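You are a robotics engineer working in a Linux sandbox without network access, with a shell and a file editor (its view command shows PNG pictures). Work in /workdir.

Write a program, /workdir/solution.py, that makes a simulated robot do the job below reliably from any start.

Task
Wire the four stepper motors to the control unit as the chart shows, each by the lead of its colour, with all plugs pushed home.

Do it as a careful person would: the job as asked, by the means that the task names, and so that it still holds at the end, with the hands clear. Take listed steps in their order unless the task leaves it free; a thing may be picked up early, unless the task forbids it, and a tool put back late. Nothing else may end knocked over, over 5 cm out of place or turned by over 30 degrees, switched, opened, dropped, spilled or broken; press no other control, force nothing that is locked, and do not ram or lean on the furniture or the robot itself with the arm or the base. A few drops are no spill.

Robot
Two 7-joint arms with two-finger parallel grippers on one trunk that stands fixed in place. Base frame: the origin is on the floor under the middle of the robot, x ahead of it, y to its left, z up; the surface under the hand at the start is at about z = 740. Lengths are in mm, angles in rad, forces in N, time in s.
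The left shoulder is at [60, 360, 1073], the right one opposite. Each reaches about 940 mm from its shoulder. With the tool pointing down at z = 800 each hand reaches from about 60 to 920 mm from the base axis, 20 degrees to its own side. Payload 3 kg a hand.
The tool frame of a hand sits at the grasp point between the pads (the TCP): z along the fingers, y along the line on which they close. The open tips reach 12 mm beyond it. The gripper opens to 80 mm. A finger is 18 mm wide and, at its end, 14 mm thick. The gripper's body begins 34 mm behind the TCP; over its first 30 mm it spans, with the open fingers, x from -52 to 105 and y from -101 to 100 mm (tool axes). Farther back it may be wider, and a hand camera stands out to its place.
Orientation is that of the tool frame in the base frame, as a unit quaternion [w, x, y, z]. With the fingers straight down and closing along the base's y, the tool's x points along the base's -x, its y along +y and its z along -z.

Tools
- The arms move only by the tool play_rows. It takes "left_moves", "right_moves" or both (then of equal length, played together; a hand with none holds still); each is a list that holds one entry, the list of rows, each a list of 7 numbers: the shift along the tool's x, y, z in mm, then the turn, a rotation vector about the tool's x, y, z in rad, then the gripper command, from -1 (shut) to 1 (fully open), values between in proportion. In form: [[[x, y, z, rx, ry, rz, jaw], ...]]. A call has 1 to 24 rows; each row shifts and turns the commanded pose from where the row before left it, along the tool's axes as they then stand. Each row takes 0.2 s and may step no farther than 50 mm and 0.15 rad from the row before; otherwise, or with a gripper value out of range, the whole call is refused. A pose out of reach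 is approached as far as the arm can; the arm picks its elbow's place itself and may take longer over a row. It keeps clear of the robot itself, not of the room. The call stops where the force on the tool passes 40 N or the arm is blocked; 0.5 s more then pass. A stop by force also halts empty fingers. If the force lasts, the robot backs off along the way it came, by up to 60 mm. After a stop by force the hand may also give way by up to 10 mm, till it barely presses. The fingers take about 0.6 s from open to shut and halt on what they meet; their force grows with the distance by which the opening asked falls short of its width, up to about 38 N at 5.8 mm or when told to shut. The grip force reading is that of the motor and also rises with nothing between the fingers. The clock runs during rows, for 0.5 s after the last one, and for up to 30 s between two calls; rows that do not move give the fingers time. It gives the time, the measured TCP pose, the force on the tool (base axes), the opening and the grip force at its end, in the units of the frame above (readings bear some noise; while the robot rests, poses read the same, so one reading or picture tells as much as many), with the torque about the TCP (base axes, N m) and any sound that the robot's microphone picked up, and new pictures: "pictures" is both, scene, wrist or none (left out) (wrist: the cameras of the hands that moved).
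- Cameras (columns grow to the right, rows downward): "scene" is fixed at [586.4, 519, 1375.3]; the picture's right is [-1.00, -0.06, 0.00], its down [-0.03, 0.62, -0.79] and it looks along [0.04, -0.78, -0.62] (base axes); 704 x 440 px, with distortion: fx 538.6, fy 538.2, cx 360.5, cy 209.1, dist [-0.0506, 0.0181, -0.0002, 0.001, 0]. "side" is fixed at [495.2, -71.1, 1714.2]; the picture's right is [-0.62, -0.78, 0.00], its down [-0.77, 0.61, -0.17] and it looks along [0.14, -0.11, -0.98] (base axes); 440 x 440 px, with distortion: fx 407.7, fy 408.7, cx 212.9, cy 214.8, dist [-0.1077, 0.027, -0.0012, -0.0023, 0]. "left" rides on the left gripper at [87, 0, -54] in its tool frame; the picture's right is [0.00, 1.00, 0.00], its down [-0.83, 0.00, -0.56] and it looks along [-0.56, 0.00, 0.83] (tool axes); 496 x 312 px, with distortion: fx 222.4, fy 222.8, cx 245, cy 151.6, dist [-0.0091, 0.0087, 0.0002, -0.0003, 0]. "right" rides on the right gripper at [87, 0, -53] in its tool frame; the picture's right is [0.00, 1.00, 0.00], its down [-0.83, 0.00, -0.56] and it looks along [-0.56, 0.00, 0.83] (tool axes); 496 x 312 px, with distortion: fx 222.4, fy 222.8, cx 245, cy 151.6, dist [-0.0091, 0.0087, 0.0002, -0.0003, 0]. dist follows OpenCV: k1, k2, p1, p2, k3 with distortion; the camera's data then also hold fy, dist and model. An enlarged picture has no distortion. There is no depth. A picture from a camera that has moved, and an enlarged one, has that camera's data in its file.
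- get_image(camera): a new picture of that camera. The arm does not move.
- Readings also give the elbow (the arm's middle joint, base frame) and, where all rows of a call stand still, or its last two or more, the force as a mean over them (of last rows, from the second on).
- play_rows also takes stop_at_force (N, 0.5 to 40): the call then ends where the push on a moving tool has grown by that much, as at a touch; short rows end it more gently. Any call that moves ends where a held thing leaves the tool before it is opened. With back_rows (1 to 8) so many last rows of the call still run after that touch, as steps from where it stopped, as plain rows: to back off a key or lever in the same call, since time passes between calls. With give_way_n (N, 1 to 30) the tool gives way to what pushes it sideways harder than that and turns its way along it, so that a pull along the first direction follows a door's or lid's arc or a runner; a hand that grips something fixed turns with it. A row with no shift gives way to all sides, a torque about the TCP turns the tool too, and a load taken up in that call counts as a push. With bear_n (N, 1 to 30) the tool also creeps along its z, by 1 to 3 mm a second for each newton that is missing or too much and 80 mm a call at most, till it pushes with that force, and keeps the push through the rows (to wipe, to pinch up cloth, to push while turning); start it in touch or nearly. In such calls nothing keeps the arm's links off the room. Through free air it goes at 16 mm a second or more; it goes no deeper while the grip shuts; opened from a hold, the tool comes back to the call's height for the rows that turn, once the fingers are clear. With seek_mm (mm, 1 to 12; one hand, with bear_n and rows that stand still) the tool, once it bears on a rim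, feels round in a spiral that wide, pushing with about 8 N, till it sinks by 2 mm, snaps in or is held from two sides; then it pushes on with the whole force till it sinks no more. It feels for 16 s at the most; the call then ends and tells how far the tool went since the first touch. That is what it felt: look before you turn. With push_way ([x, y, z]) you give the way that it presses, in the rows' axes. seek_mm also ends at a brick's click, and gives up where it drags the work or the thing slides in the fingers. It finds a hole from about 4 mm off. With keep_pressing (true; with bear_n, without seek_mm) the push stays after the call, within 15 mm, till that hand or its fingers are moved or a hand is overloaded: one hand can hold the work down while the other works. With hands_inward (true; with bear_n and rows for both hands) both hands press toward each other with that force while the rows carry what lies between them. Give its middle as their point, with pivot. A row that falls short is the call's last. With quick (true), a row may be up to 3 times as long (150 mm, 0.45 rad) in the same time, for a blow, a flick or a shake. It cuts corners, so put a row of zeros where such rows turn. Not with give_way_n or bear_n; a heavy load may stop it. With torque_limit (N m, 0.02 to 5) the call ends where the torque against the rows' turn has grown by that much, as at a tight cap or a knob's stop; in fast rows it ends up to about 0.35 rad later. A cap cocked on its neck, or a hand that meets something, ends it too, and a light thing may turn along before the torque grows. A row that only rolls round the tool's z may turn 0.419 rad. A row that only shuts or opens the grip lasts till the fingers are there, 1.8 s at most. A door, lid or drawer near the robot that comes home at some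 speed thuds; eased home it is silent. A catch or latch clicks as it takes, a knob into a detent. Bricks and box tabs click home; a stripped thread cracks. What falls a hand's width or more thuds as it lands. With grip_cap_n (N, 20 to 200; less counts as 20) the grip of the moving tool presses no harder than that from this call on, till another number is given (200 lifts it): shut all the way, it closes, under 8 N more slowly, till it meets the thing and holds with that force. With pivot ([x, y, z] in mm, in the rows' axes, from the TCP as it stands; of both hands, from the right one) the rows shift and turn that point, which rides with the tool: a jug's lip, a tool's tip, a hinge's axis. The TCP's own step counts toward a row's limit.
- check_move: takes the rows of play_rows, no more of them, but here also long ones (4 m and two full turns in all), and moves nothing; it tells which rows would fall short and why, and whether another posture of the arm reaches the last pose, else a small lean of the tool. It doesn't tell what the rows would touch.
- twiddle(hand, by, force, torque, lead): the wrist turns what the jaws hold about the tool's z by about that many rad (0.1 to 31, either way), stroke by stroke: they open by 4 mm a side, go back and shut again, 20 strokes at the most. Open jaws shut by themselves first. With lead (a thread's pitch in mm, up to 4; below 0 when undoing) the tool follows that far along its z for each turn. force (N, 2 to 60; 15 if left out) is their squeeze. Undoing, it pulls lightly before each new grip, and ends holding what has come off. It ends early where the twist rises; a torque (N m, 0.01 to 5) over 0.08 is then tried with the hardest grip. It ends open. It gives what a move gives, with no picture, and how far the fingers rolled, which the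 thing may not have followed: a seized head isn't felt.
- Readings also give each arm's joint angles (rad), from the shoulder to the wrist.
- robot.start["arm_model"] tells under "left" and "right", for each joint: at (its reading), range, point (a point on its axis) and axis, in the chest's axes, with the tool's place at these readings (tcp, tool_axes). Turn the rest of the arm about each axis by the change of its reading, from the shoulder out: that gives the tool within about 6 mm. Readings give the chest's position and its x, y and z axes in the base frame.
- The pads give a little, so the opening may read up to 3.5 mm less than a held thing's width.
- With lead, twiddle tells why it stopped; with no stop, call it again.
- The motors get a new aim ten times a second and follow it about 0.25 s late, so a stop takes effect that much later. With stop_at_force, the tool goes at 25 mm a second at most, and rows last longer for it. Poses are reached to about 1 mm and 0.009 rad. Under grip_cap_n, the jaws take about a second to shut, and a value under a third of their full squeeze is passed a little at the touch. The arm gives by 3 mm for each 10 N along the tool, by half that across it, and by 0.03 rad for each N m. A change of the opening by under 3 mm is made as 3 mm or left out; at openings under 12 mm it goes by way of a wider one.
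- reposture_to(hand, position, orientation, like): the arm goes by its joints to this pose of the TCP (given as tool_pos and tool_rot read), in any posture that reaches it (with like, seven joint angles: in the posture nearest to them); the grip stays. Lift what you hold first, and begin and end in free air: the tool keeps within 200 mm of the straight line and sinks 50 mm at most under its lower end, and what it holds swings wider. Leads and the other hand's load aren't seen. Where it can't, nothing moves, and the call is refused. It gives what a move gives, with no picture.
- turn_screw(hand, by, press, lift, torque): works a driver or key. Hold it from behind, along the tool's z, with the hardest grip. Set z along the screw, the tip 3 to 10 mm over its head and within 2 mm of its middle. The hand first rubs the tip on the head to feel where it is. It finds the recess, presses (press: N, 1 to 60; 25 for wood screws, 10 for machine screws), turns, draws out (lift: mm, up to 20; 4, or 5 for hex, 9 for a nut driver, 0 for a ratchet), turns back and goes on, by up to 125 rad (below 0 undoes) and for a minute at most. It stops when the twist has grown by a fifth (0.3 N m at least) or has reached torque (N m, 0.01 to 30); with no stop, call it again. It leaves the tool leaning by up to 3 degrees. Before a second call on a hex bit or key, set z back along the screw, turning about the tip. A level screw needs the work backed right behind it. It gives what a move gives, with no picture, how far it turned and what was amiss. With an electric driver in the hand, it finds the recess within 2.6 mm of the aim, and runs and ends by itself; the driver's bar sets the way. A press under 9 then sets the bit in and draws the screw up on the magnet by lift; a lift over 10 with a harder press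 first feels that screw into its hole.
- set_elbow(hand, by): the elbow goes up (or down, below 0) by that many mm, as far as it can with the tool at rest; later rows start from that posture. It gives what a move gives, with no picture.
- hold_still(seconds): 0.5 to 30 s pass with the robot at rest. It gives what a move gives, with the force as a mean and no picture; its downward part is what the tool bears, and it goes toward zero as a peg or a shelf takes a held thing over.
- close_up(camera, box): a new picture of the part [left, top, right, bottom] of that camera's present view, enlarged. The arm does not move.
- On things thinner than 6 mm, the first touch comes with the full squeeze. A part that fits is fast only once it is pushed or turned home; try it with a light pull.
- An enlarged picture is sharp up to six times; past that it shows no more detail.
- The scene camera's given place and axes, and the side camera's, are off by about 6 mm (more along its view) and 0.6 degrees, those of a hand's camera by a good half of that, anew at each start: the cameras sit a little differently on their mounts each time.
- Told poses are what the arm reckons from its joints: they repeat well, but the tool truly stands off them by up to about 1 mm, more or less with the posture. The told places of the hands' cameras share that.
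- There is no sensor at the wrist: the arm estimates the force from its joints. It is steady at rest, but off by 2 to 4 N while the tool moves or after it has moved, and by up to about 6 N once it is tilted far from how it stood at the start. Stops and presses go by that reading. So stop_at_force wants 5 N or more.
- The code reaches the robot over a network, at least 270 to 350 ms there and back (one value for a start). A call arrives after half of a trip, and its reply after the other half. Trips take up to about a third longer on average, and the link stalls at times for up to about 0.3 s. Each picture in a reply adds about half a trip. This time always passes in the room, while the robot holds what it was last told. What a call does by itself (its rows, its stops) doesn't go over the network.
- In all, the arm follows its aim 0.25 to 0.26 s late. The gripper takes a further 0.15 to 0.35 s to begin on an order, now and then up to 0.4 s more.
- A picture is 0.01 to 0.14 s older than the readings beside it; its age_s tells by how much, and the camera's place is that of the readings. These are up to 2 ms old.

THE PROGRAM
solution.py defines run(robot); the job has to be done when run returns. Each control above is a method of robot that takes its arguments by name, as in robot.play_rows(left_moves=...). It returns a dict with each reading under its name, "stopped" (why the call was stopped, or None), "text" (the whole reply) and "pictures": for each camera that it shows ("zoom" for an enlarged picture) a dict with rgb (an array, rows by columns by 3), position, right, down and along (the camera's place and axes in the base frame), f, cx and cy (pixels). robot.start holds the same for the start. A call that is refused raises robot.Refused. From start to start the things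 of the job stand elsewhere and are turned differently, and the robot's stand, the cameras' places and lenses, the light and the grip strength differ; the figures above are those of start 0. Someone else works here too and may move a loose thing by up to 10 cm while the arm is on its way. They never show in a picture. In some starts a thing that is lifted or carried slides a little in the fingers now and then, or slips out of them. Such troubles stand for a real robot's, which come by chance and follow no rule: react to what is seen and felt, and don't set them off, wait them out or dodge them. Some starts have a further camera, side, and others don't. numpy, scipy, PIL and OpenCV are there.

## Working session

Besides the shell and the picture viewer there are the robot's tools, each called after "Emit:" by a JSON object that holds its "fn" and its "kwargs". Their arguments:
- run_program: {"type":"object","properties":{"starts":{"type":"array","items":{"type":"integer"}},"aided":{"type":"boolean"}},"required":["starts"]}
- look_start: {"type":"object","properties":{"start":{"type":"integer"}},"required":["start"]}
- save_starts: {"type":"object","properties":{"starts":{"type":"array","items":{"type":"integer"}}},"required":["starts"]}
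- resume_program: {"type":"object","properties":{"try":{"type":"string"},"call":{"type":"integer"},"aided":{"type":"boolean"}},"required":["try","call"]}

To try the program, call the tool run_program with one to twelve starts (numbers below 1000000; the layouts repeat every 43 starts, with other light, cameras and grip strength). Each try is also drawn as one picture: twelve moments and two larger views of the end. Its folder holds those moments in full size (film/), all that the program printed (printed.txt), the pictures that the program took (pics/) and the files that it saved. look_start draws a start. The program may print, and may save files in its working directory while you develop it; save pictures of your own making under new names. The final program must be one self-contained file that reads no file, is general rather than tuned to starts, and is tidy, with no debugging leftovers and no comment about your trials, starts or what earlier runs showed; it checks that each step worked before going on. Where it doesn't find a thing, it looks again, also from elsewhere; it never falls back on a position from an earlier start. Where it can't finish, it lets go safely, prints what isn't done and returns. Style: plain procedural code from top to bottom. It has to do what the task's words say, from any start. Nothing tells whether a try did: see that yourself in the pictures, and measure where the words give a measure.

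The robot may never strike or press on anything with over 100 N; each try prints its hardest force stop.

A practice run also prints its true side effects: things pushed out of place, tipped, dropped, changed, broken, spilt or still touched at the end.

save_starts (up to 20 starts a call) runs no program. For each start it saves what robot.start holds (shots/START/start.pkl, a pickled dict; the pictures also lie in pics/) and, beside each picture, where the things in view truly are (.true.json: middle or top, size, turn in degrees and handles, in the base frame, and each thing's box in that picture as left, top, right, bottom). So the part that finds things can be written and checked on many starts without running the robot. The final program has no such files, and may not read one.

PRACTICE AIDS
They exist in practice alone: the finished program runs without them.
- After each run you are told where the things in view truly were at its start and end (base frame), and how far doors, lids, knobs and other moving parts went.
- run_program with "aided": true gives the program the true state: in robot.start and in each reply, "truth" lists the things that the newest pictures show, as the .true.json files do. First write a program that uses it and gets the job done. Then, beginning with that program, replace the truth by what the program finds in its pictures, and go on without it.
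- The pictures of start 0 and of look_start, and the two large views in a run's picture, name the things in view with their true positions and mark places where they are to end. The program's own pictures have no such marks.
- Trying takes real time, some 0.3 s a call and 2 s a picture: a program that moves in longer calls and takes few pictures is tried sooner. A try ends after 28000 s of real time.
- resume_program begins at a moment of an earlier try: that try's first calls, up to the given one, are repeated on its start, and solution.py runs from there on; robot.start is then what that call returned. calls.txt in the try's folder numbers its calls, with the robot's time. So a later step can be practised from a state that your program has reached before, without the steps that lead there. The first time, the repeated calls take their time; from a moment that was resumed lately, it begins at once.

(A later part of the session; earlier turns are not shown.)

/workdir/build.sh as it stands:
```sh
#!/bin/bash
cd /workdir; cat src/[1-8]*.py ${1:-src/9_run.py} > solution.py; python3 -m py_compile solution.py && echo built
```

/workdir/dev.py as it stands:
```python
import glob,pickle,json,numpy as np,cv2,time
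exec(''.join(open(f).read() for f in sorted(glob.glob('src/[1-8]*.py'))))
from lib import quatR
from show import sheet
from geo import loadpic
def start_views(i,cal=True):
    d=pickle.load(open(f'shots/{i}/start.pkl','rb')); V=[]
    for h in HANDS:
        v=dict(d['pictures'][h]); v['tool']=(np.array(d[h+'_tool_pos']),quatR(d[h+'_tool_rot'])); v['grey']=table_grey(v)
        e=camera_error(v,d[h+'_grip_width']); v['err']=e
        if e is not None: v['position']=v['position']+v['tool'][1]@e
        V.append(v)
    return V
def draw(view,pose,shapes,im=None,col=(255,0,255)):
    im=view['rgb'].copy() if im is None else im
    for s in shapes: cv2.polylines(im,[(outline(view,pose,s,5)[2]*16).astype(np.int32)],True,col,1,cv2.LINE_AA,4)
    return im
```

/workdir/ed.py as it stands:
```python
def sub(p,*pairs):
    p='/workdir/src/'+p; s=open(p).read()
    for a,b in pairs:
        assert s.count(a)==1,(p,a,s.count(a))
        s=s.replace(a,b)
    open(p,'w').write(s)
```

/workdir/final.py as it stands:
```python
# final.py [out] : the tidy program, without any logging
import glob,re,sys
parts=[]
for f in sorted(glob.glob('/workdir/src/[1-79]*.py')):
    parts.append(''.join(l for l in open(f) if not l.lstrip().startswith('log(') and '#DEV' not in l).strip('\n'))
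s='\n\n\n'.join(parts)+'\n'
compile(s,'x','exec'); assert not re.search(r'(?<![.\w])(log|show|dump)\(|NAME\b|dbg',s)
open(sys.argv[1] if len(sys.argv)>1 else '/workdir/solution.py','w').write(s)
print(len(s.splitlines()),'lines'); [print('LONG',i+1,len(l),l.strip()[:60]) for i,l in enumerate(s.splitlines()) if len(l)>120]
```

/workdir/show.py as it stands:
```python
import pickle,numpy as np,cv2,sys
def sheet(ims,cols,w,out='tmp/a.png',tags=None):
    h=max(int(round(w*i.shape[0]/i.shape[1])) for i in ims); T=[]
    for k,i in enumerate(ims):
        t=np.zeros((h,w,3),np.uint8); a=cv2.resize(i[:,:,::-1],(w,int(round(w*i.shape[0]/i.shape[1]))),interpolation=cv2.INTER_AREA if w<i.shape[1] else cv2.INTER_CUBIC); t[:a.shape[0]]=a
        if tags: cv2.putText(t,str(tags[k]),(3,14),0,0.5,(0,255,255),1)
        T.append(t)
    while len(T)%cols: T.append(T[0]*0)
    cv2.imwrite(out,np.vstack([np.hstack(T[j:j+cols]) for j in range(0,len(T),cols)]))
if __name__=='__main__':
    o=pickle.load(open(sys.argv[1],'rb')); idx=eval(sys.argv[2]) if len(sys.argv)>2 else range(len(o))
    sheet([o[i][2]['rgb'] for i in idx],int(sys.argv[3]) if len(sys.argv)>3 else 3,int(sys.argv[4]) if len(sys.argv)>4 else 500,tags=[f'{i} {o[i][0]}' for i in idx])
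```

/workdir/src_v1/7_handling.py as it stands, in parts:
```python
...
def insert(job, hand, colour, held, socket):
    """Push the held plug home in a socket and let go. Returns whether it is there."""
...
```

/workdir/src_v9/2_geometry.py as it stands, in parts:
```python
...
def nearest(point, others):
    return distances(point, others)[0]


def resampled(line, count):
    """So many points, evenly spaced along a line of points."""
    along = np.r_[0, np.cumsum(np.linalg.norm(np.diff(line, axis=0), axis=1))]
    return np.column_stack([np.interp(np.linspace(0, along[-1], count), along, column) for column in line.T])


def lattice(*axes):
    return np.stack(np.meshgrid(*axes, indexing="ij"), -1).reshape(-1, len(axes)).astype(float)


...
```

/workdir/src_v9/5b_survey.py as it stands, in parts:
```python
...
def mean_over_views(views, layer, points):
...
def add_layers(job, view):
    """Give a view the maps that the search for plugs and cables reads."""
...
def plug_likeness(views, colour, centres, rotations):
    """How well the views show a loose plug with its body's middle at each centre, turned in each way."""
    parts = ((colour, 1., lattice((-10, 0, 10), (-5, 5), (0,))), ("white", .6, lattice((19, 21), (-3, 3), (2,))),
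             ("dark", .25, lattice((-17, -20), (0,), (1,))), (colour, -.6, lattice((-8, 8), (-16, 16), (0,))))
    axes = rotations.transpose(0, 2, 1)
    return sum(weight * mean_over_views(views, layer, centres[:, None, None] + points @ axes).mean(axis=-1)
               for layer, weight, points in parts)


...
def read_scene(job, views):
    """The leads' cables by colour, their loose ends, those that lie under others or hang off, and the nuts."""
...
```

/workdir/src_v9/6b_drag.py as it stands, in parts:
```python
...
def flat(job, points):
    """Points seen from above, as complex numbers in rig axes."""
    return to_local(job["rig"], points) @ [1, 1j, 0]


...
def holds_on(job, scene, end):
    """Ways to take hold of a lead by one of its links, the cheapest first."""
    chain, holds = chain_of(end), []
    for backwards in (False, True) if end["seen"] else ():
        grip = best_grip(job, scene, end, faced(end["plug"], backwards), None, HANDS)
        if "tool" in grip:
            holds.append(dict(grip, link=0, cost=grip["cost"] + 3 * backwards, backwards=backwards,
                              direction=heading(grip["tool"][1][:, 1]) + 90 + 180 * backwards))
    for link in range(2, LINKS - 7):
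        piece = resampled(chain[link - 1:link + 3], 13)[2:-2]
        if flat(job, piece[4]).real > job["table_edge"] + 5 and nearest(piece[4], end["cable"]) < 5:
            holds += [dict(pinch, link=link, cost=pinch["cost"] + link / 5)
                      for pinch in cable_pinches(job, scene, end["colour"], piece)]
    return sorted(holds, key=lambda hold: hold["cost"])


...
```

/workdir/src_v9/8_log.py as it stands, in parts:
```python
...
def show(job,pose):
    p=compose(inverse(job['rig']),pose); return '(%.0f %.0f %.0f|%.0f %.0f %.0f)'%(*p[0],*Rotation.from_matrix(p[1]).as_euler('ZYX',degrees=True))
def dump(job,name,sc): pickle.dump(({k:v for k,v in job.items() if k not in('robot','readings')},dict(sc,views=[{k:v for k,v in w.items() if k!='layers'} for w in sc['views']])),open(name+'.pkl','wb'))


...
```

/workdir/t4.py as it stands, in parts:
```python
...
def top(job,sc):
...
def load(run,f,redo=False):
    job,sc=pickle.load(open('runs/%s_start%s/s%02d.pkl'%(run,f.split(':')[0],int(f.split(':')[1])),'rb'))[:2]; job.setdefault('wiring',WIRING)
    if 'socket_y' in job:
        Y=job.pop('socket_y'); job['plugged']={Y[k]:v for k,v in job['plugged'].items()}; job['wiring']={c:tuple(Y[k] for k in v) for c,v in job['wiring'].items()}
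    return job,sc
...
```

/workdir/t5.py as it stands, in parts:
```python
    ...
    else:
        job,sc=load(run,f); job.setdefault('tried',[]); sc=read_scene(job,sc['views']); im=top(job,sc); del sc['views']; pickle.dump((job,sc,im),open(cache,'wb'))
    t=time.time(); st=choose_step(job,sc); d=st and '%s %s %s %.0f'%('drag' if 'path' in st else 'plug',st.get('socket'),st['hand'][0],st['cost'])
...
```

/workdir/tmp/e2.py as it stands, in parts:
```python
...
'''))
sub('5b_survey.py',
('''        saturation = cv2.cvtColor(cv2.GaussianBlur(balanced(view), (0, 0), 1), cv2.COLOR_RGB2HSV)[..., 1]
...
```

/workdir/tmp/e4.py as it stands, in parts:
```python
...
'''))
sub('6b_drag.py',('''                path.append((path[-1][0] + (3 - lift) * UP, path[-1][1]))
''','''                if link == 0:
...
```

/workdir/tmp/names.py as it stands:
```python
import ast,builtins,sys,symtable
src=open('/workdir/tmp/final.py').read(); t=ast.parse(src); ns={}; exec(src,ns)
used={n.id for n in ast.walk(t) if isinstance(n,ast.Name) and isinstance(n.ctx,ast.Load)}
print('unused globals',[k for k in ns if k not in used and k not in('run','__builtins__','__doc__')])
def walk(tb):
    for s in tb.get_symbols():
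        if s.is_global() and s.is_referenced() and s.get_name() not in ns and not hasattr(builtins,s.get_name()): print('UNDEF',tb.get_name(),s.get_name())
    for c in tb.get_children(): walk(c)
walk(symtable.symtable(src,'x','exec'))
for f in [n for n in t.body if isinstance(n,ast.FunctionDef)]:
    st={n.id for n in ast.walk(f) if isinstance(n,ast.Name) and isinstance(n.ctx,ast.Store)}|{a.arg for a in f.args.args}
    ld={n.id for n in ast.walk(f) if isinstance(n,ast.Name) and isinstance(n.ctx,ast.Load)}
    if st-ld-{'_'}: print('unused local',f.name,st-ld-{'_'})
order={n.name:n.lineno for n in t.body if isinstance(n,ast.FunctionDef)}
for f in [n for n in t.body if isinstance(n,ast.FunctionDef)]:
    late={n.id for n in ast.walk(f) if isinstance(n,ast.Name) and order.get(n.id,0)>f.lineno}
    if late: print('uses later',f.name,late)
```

View /workdir/tmp/b.png

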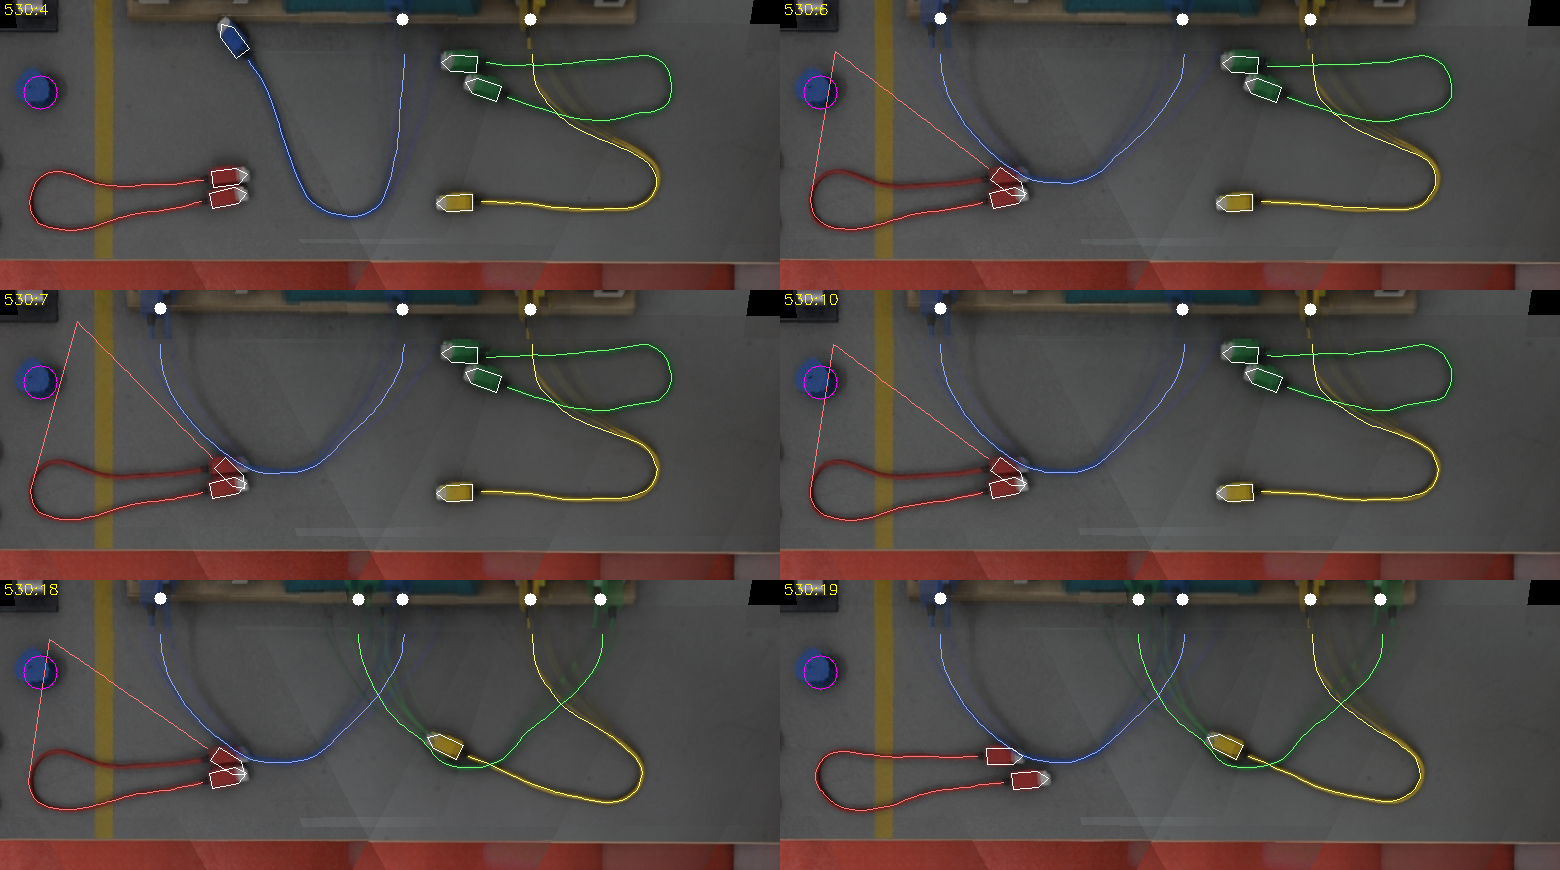

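View /workdir/tmp/a.png

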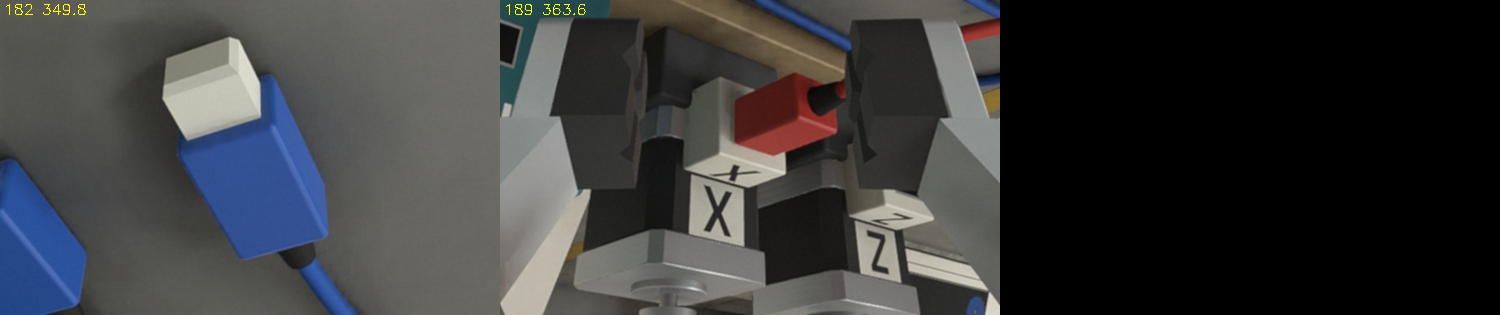

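```bash
cd /workdir && export OMP_NUM_THREADS=1 && cat > tmp/v4.py <<'E'
import sys; sys.path.insert(0,'.')
from t4 import *
import dev; dev.log=lambda *a:None
pn,tc=dev.plug_near,dev.trace_cable
def plug_near2(views,colour,middle,yaws):
    t=time.time(); r=pn(views,colour,middle,yaws)
    if colour==C: print('  near',len(yaws),show(job,r[0]),round(r[1],2),round(time.time()-t,2))
    return r
def tc2(views,colour,plug):
    t=time.time(); r=tc(views,colour,plug)
    if colour==C: print('  trace',show(job,plug),round(r[1],2),round(time.time()-t,2))
    return r
dev.plug_near,dev.trace_cable=plug_near2,tc2
C=sys.argv[1]
for a in sys.argv[2:]:
    print(a); run,f=a.split('/'); job,sc=load(run,f); job['tried']=[]
    sc=read_scene(job,sc['views'])
E
python3 tmp/v4.py red 045/530:6 045/530:7 045/530:10 045/530:4; ls tmp/*.py | head -80
```

```text
045/530:6
  near 30 (-171 142 9|-135 7 -7) 2.5 0.16
  near 30 (-175 143 7|-79 -2 -2) 2.91 0.16
  near 30 (-170 142 11|-131 12 0) 2.43 0.16
  near 30 (-173 148 23|-84 25 -0) 0.76 0.02
  near 30 (-152 174 1|60 25 0) 0.65 0.02
  near 30 (-175 143 7|-78 1 -4) 2.94 0.16
  near 30 (-185 156 7|-144 0 -0) 0.72 0.02
  trace (-175 143 7|-78 1 -4) 0.96 0.21
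  near 7 (-169 144 9|-127 -4 5) 2.68 0.15
  trace (-169 144 9|-127 -4 5) -0.0 0.2
045/530:7
  near 30 (-171 142 8|-135 8 -7) 2.49 0.16
  near 30 (-176 143 7|-78 -1 -1) 2.94 0.16
  near 30 (-171 142 10|-131 14 4) 2.44 0.17
  near 30 (-173 148 23|-84 25 -0) 0.75 0.02
  near 30 (-152 174 1|60 25 0) 0.64 0.02
  near 30 (-176 143 7|-78 1 -2) 2.96 0.16
  near 30 (-169 166 51|-48 0 0) 0.53 0.02
  near 30 (-206 344 7|72 -0 0) 0.45 0.02
  near 30 (-185 156 7|-144 0 -0) 0.74 0.02
  trace (-176 143 7|-78 1 -2) 0.96 0.22
  near 7 (-166 142 11|-119 -8 17) 2.12 0.15
  trace (-171 142 8|-135 8 -7) -0.0 0.21
045/530:10
  near 30 (-171 142 11|-135 1 -6) 2.42 0.17
  near 30 (-176 143 7|-79 -4 -1) 2.94 0.16
  near 30 (-171 142 11|-130 11 5) 2.39 0.16
  near 30 (-173 148 23|-84 25 -0) 0.77 0.02
  near 30 (-143 172 11|36 -0 0) 0.65 0.02
  near 30 (-176 143 7|-78 -0 -3) 2.97 0.17
  near 30 (-172 166 56|-60 -25 0) 0.54 0.02
  trace (-176 143 7|-78 -0 -3) 0.96 0.24
  near 7 (-169 144 10|-127 -6 6) 2.65 0.16
  trace (-169 144 10|-127 -6 6) -0.0 0.21
045/530:4
  near 30 (-156 142 7|-83 -2 -3) 2.82 0.19
  near 30 (-176 143 7|-79 -1 0) 2.94 0.18
  near 30 (-158 143 10|-71 17 -12) 2.41 0.17
  near 30 (-162 147 23|-48 25 0) 0.79 0.02
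  near 30 (-169 166 51|-48 0 0) 0.62 0.02
  near 30 (-173 152 1|-84 25 -0) 0.73 0.02
  near 30 (-176 144 7|-78 1 -3) 2.97 0.17
  near 30 (-206 317 12|-108 -25 -0) 0.46 0.02
  trace (-176 144 7|-78 1 -3) 0.96 0.24
  near 7 (-156 142 7|-83 -2 -3) 2.82 0.17
  trace (-156 142 7|-83 -2 -3) 0.96 0.23
tmp/6_grasp_old.py
tmp/e1.py
tmp/e2.py
tmp/e3.py
tmp/e4.py
tmp/final.py
tmp/names.py
tmp/nutgap.py
tmp/v.py
tmp/v2.py
tmp/v3.py
tmp/v4.py
```

```bash
cd /workdir && export OMP_NUM_THREADS=1 && cat > tmp/scan.py <<'E'
# scan.py part nparts [new] : quality of cable traces in saved scenes (stored result, or reread with present code)
import sys; sys.path.insert(0,'.')
from t4 import *
import dev,glob,os; dev.log=lambda *a:None
F=sorted(f for r in ('039','043','044','045') for f in glob.glob('runs/%s_start*/s??.pkl'%r))
k,n=int(sys.argv[1]),int(sys.argv[2]); new=len(sys.argv)>3; out={}
if new and os.path.exists('tmp/sel.txt'): F=open('tmp/sel.txt').read().split()
for f in F[k::n]:
    job,sc=pickle.load(open(f,'rb'))[:2]
    if new: sc=read_scene(job,sc['views'])
    else:
        for v in sc['views']: add_layers(job,v)
    q={c:(float(mean_over_views(sc['views'],'thin '+c,resampled(cab,100)).mean()),float(np.linalg.norm(np.diff(cab,axis=0),axis=1).max())) for c,cab in sc['cables'].items()}
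    out[f]=dict(q=q,ends=[(e['colour'],e['seen'],e['plug']) for e in sc['ends']],n=len(job['plugged']))
pickle.dump(out,open('tmp/scan_%s_%d.pkl'%(sys.argv[3] if new else 'old',k),'wb'))
E
(timeout 560 python3 tmp/scan.py 0 2 & timeout 560 python3 tmp/scan.py 1 2; wait); python3 - <<'E'
import pickle
o={}
for k in (0,1): o.update(pickle.load(open('/workdir/tmp/scan_old_%d.pkl'%k,'rb')))
print(len(o))
for f in sorted(o):
    r=o[f]; bad={c:(round(q[0],2),round(q[1])) for c,q in r['q'].items() if q[0]<.6 or q[1]>30}
    miss=8-r['n']-sum(e[1] for e in r['ends'])
    if bad or miss: print(f[5:-4],bad,miss or '')
E
```

```text
570
039_start208/s00 {'blue': (0.55, 83)} 
039_start208/s01 {'blue': (0.7, 40)} 
039_start208/s02 {'blue': (0.67, 64)} 
039_start208/s03 {'blue': (0.67, 47)} 
039_start208/s04 {'blue': (0.64, 60)} 
039_start208/s05 {'blue': (0.67, 54)} 
039_start215/s02 {'green': (0.59, 6)} 
039_start219/s00 {'red': (0.51, 34)} 
039_start219/s02 {'green': (0.59, 24)} 
039_start219/s04 {'green': (0.6, 22)} 
039_start219/s05 {'green': (0.59, 24)} 
039_start219/s06 {'green': (0.58, 23)} 
039_start219/s07 {'green': (0.58, 22)} 
039_start219/s11 {'green': (0.42, 106)} 
039_start219/s12 {'green': (0.4, 128)} 
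039_start219/s14 {'green': (0.39, 125)} 
039_start219/s17 {'green': (0.58, 155)} 
039_start219/s19 {'green': (0.59, 150)} 
039_start219/s20 {'green': (0.48, 152)} 
039_start219/s22 {'green': (0.72, 34)} 
039_start219/s23 {'green': (0.73, 34)} 
039_start224/s05 {'blue': (0.76, 42)} 
039_start224/s06 {'blue': (0.82, 80)} 
039_start224/s07 {'blue': (0.85, 77)} 
039_start224/s08 {'blue': (0.86, 79)} 
039_start224/s09 {'blue': (0.83, 76)} 
039_start224/s10 {'blue': (0.83, 70)} 
039_start224/s11 {'blue': (0.83, 63)} 
039_start224/s12 {'blue': (0.76, 59)} 
043_start229/s02 {'red': (0.7, 52)} 
043_start229/s03 {'red': (0.7, 47)} 
043_start229/s04 {'red': (0.7, 42)} 
043_start231/s01 {'green': (0.57, 6)} 
043_start231/s02 {'green': (0.57, 6)} 
043_start231/s03 {'green': (0.54, 6)} 
043_start231/s04 {'green': (0.58, 6)} 
043_start233/s01 {'blue': (0.72, 50)} 
043_start233/s02 {'blue': (0.72, 55)} 
043_start233/s03 {'blue': (0.71, 63)} 
043_start233/s04 {'blue': (0.69, 83)} 
043_start233/s05 {'blue': (0.68, 88)} 
043_start233/s06 {'blue': (0.67, 83)} 
043_start233/s07 {'blue': (0.67, 83)} 
043_start233/s10 {'red': (0.55, 6)} 1
044_start270/s04 {'red': (0.87, 30)} 
044_start272/s02 {'red': (0.66, 52), 'green': (0.58, 6)} 
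044_start272/s03 {'green': (0.6, 6)} 
044_start272/s04 {'red': (0.66, 52), 'green': (0.58, 6)} 
044_start272/s05 {'green': (0.59, 6)} 
044_start272/s07 {'green': (0.59, 6)} 
044_start272/s08 {'green': (0.59, 6)} 
044_start272/s09 {'green': (0.59, 6)} 
044_start315/s03 {'red': (0.66, 46)} 
044_start315/s05 {'red': (0.85, 38)} 
044_start323/s00 {'green': (0.58, 6)} 
044_start323/s02 {'green': (0.55, 6)} 
044_start323/s03 {'green': (0.55, 6)} 
044_start323/s04 {'green': (0.53, 6)} 
044_start323/s05 {'green': (0.52, 6)} 
044_start323/s06 {'green': (0.57, 6)} 
044_start323/s12 {'blue': (0.41, 196)} 
044_start358/s04 {'red': (0.68, 52)} 
044_start358/s05 {'red': (0.78, 42)} 
044_start358/s06 {'red': (0.89, 33)} 
044_start401/s02 {'red': (0.68, 47)} 
045_start444/s04 {'green': (0.52, 11)} 1
045_start528/s06 {'blue': (0.68, 31)} 
045_start530/s06 {'red': (0.38, 150)} 
045_start530/s07 {'red': (0.37, 176)} 
045_start530/s08 {'red': (0.39, 146)} 
045_start530/s09 {'red': (0.39, 148)} 
045_start530/s10 {'red': (0.39, 148)} 
045_start530/s11 {'red': (0.38, 175)} 
045_start530/s12 {'red': (0.39, 141)} 
045_start530/s13 {'red': (0.37, 175)} 
045_start530/s14 {'red': (0.38, 148)} 
045_start530/s15 {'red': (0.39, 149)} 
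045_start530/s16 {'red': (0.39, 143)} 
045_start530/s17 {'red': (0.38, 148)} 
045_start530/s18 {'red': (0.39, 144)} 
```

```bash
cd /workdir && export OMP_NUM_THREADS=1 && cat > tmp/v5.py <<'E'
import sys; sys.path.insert(0,'.')
from t4 import *
import dev; dev.log=lambda *a:None
ims=[];T=[];R='-r' in sys.argv
for a in [a for a in sys.argv[1:] if a[0]!='-']:
    run,f=a.split('/'); job,sc=load(run,f); job.setdefault('tried',[])
    if R: sc=read_scene(job,sc['views'])
    ims.append(top(job,sc)); T.append(a)
sheet(ims,2,780,tags=T)
E
python3 tmp/v5.py 039/208:0 039/219:0 039/219:11 039/219:17 039/224:6 043/233:4 044/323:12 045/444:4
```

```text
(no output)
```

View /workdir/tmp/a.png

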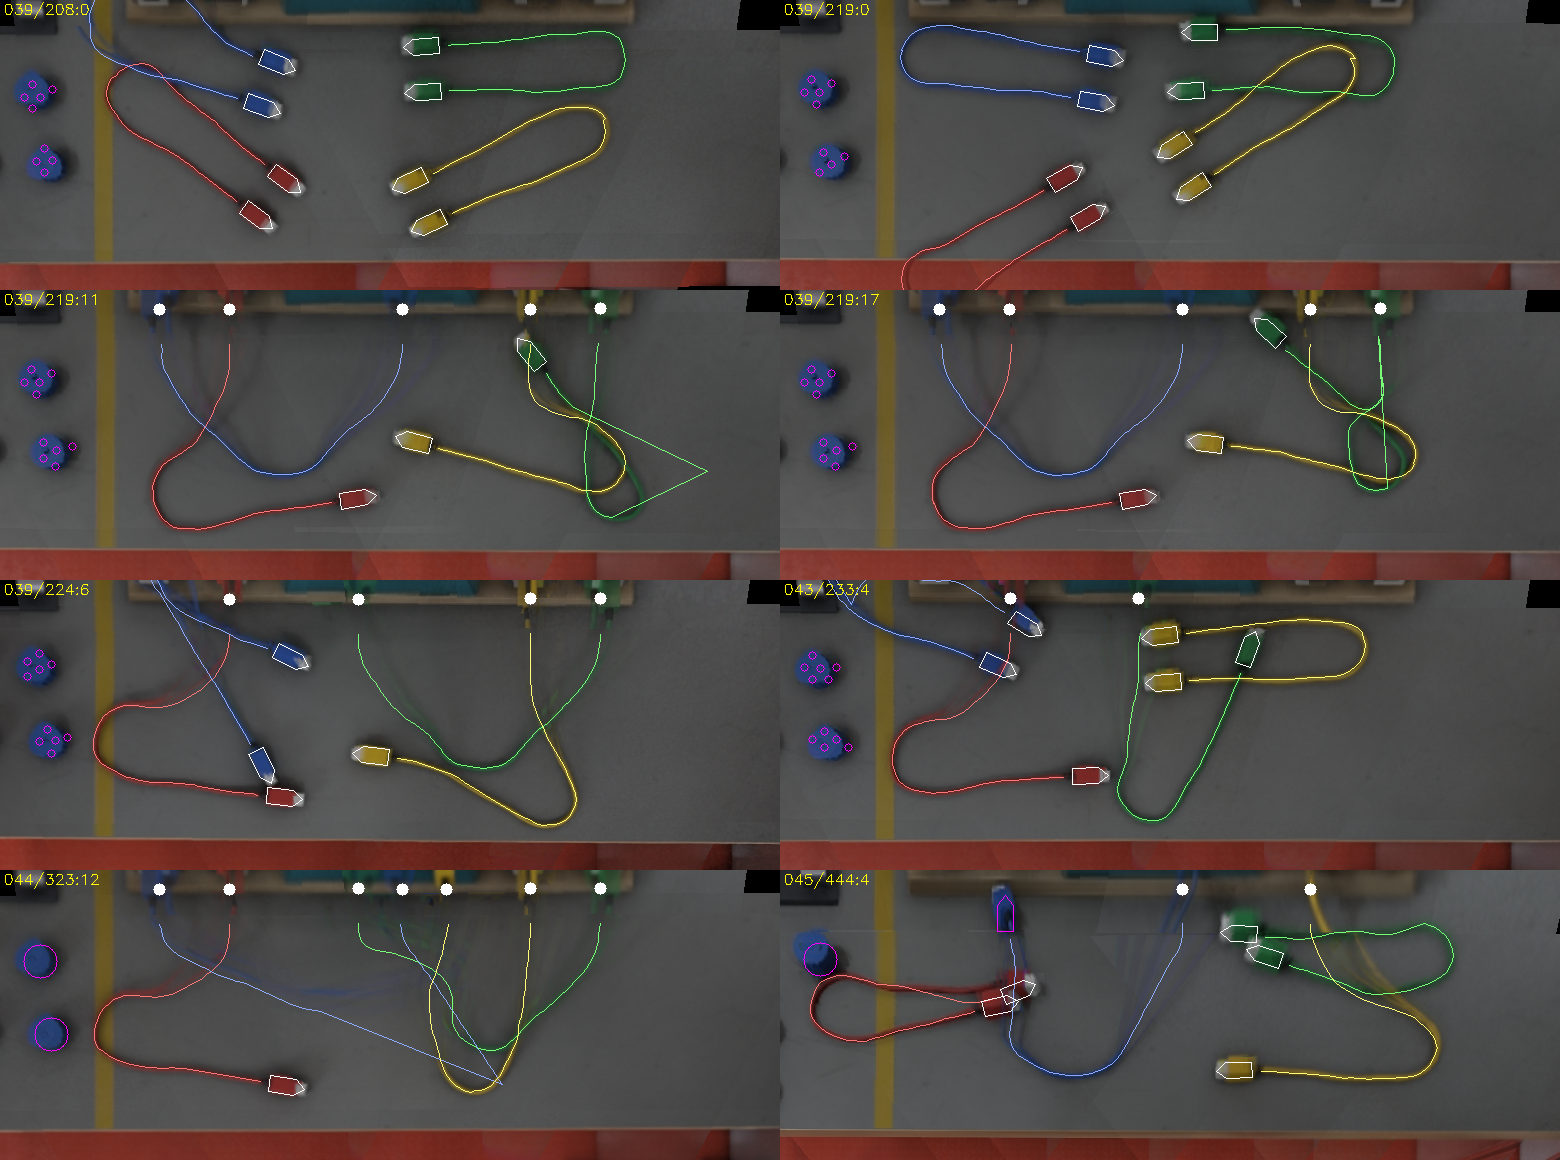

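```bash
cd /workdir && export OMP_NUM_THREADS=1 && python3 - <<'E'
from ed import sub
sub('5b_survey.py',
('''             ("dark", .25, lattice((-17, -20), (0,), (1,))), (colour, -.6, lattice((-8, 8), (-16, 16), (0,))))
    axes = rotations.transpose(0, 2, 1)
    return sum(weight * mean_over_views(views, layer, centres[:, None, None] + points @ axes).mean(axis=-1)
               for layer, weight, points in parts)
''','''             ("dark", .25, lattice((-17, -20), (0,), (1,))), (colour, -.6, lattice((-8, 8), (-16, 16), (0,))),
             ("thin " + colour, .5, lattice((-25, -30), (0,), (0,))))
    axes = rotations.transpose(0, 2, 1)
    return sum(weight * mean_over_views(views, layer, centres[:, None, None] + points @ axes).mean(axis=-1)
               for layer, weight, points in parts) - .25
'''))
sub('6b_drag.py',
('''        if flat(job, piece[4]).real > job["table_edge"] + 5 and nearest(piece[4], end["cable"]) < 5:
''','''        shows = mean_over_views(scene["views"], "thin " + end["colour"], piece).mean()
        if flat(job, piece[4]).real > job["table_edge"] + 5 and shows > .25:
'''))
E
sed -i "s/ del sc\['views'\];//" t5.py; rm -f tmp/c_*.pkl; rm -f tmp/sel.txt; (nohup python3 tmp/scan.py 0 2 new >tmp/s0.out 2>&1 &) ; (nohup python3 tmp/scan.py 1 2 new > tmp/s1.out 2>&1 &) ; sleep 570; ls -la tmp/scan_*
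```

```text
-rw-r--r-- 1 agent agent 269321 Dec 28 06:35 tmp/scan_old_0.pkl
-rw-r--r-- 1 agent agent 266331 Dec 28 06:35 tmp/scan_old_1.pkl
```

```bash
cd /workdir && for i in $(seq 57); do [ -f tmp/scan_new_0.pkl -a -f tmp/scan_new_1.pkl ] && break; sleep 10; done; ls -la tmp/scan_*; cat tmp/s0.out tmp/s1.out
```

```text
-rw-r--r-- 1 agent agent 269321 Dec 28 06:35 tmp/scan_old_0.pkl
-rw-r--r-- 1 agent agent 266331 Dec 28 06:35 tmp/scan_old_1.pkl
```

```bash
cd /workdir && for i in $(seq 57); do [ -f tmp/scan_new_0.pkl -a -f tmp/scan_new_1.pkl ] && break; sleep 10; done; ls -la tmp/scan_*; cat tmp/s0.out tmp/s1.out; ps aux | grep scan.py | head -3
```

```text
-rw-r--r-- 1 agent agent 254183 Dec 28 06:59 tmp/scan_new_0.pkl
-rw-r--r-- 1 agent agent 251318 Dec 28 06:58 tmp/scan_new_1.pkl
-rw-r--r-- 1 agent agent 269321 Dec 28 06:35 tmp/scan_old_0.pkl
-rw-r--r-- 1 agent agent 266331 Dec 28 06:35 tmp/scan_old_1.pkl
agent    12537  0.0  0.0   4320  2632 ?        S    06:59   0:00 grep scan.py
```

```bash
cd /workdir && cat > tmp/cmp.py <<'E'
import pickle,numpy as np
o={};n={}
for k in (0,1): o.update(pickle.load(open('/workdir/tmp/scan_old_%d.pkl'%k,'rb'))); n.update(pickle.load(open('/workdir/tmp/scan_new_%d.pkl'%k,'rb')))
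D=[]
for f in sorted(n):
    a,b=o[f],n[f]; msg=[]
    for c in b['q']:
        if abs(a['q'][c][0]-b['q'][c][0])>.08: msg.append('%s %.2f->%.2f'%(c,a['q'][c][0],b['q'][c][0]))
    sa,sb=(sum(e[1] for e in r['ends']) for r in (a,b))
    if sa!=sb: msg.append('seen %d->%d'%(sa,sb))
    for c,s,p in b['ends']:
        d=min([(np.linalg.norm(p[0]-q[0]),np.degrees(np.arccos(np.clip(p[1][:,0]@q[1][:,0],-1,1)))) for cc,_,q in a['ends'] if cc==c] or [(99,99)])
        D.append(d)
        if d[0]>6 or d[1]>15: msg.append('%s moved %.0f/%.0f'%(c,*d))
    if msg: print(f[5:-4],msg)
print(np.percentile(D,[50,90,99],axis=0))
E
python3 tmp/cmp.py
```

```text
039_start219/s19 ['green 0.59->0.50']
039_start219/s20 ['green 0.48->0.72']
039_start224/s04 ['blue moved 4/15']
043_start229/s04 ['red 0.70->0.79']
043_start229/s05 ['red 0.80->0.70']
043_start229/s06 ['red 0.80->0.69']
043_start233/s06 ['blue moved 6/24']
044_start270/s04 ['red moved 5/18']
044_start270/s10 ['yellow moved 2/19']
044_start272/s03 ['red 0.76->0.67']
044_start315/s03 ['red 0.66->0.75']
044_start315/s04 ['red 0.75->0.65']
044_start315/s05 ['red moved 5/24']
044_start358/s02 ['green moved 3/16']
044_start401/s03 ['red 0.78->0.67']
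045_start444/s04 ['green 0.52->0.41', 'red moved 1/24', 'green moved 1/40', 'blue moved 7/12']
045_start487/s03 ['green moved 3/15']
045_start528/s07 ['yellow 0.84->0.94', 'yellow moved 5/32']
045_start530/s06 ['red 0.38->0.97', 'red moved 14/44']
045_start530/s07 ['red 0.37->0.97', 'red moved 15/53']
045_start530/s08 ['red 0.39->0.95', 'red moved 7/22']
045_start530/s09 ['red 0.39->0.97', 'red moved 14/44']
045_start530/s10 ['red 0.39->0.96', 'red moved 7/22']
045_start530/s11 ['red 0.38->0.96', 'red moved 9/33']
045_start530/s12 ['red 0.39->0.97', 'red moved 13/41']
045_start530/s13 ['red 0.37->0.96', 'red moved 10/35']
045_start530/s14 ['red 0.38->0.97', 'red moved 13/43']
045_start530/s15 ['red 0.39->0.96', 'red moved 6/22']
045_start530/s16 ['red 0.39->0.97', 'red moved 14/42']
045_start530/s17 ['red 0.38->0.97', 'red moved 13/43']
045_start530/s18 ['red 0.39->0.97', 'red moved 13/42']
[[ 0.13662759  0.45300672]
 [ 1.17420936  4.84203285]
 [ 4.08761006 14.52152306]]
```

```bash
cd /workdir && export OMP_NUM_THREADS=1 && ./build.sh && python3 t5.py 045/530:6 045/444:4 039/219:17 039/224:6 && python3 final.py tmp/final.py && python3 tmp/names.py
```

```text
built
045 530:6 5s drag 150.0 l 25 (7, 330, 85, 35, '(-124 109 6|-102 0 0)') 
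045 444:4 1s drag 220.0 l 2 (2, 239, 85, 0, '(-61 82 6|5 0 0)') 
039 219:17 2s drag 22.0 r 5 (7, 150, 130, 0, '(-95 -83 6|81 0 0)') 
039 224:6 1s plug -22.0 l 19  
1768 lines
unused globals []
UNDEF top hand
UNDEF top yaw
uses later falling_edges {'rise'}
```

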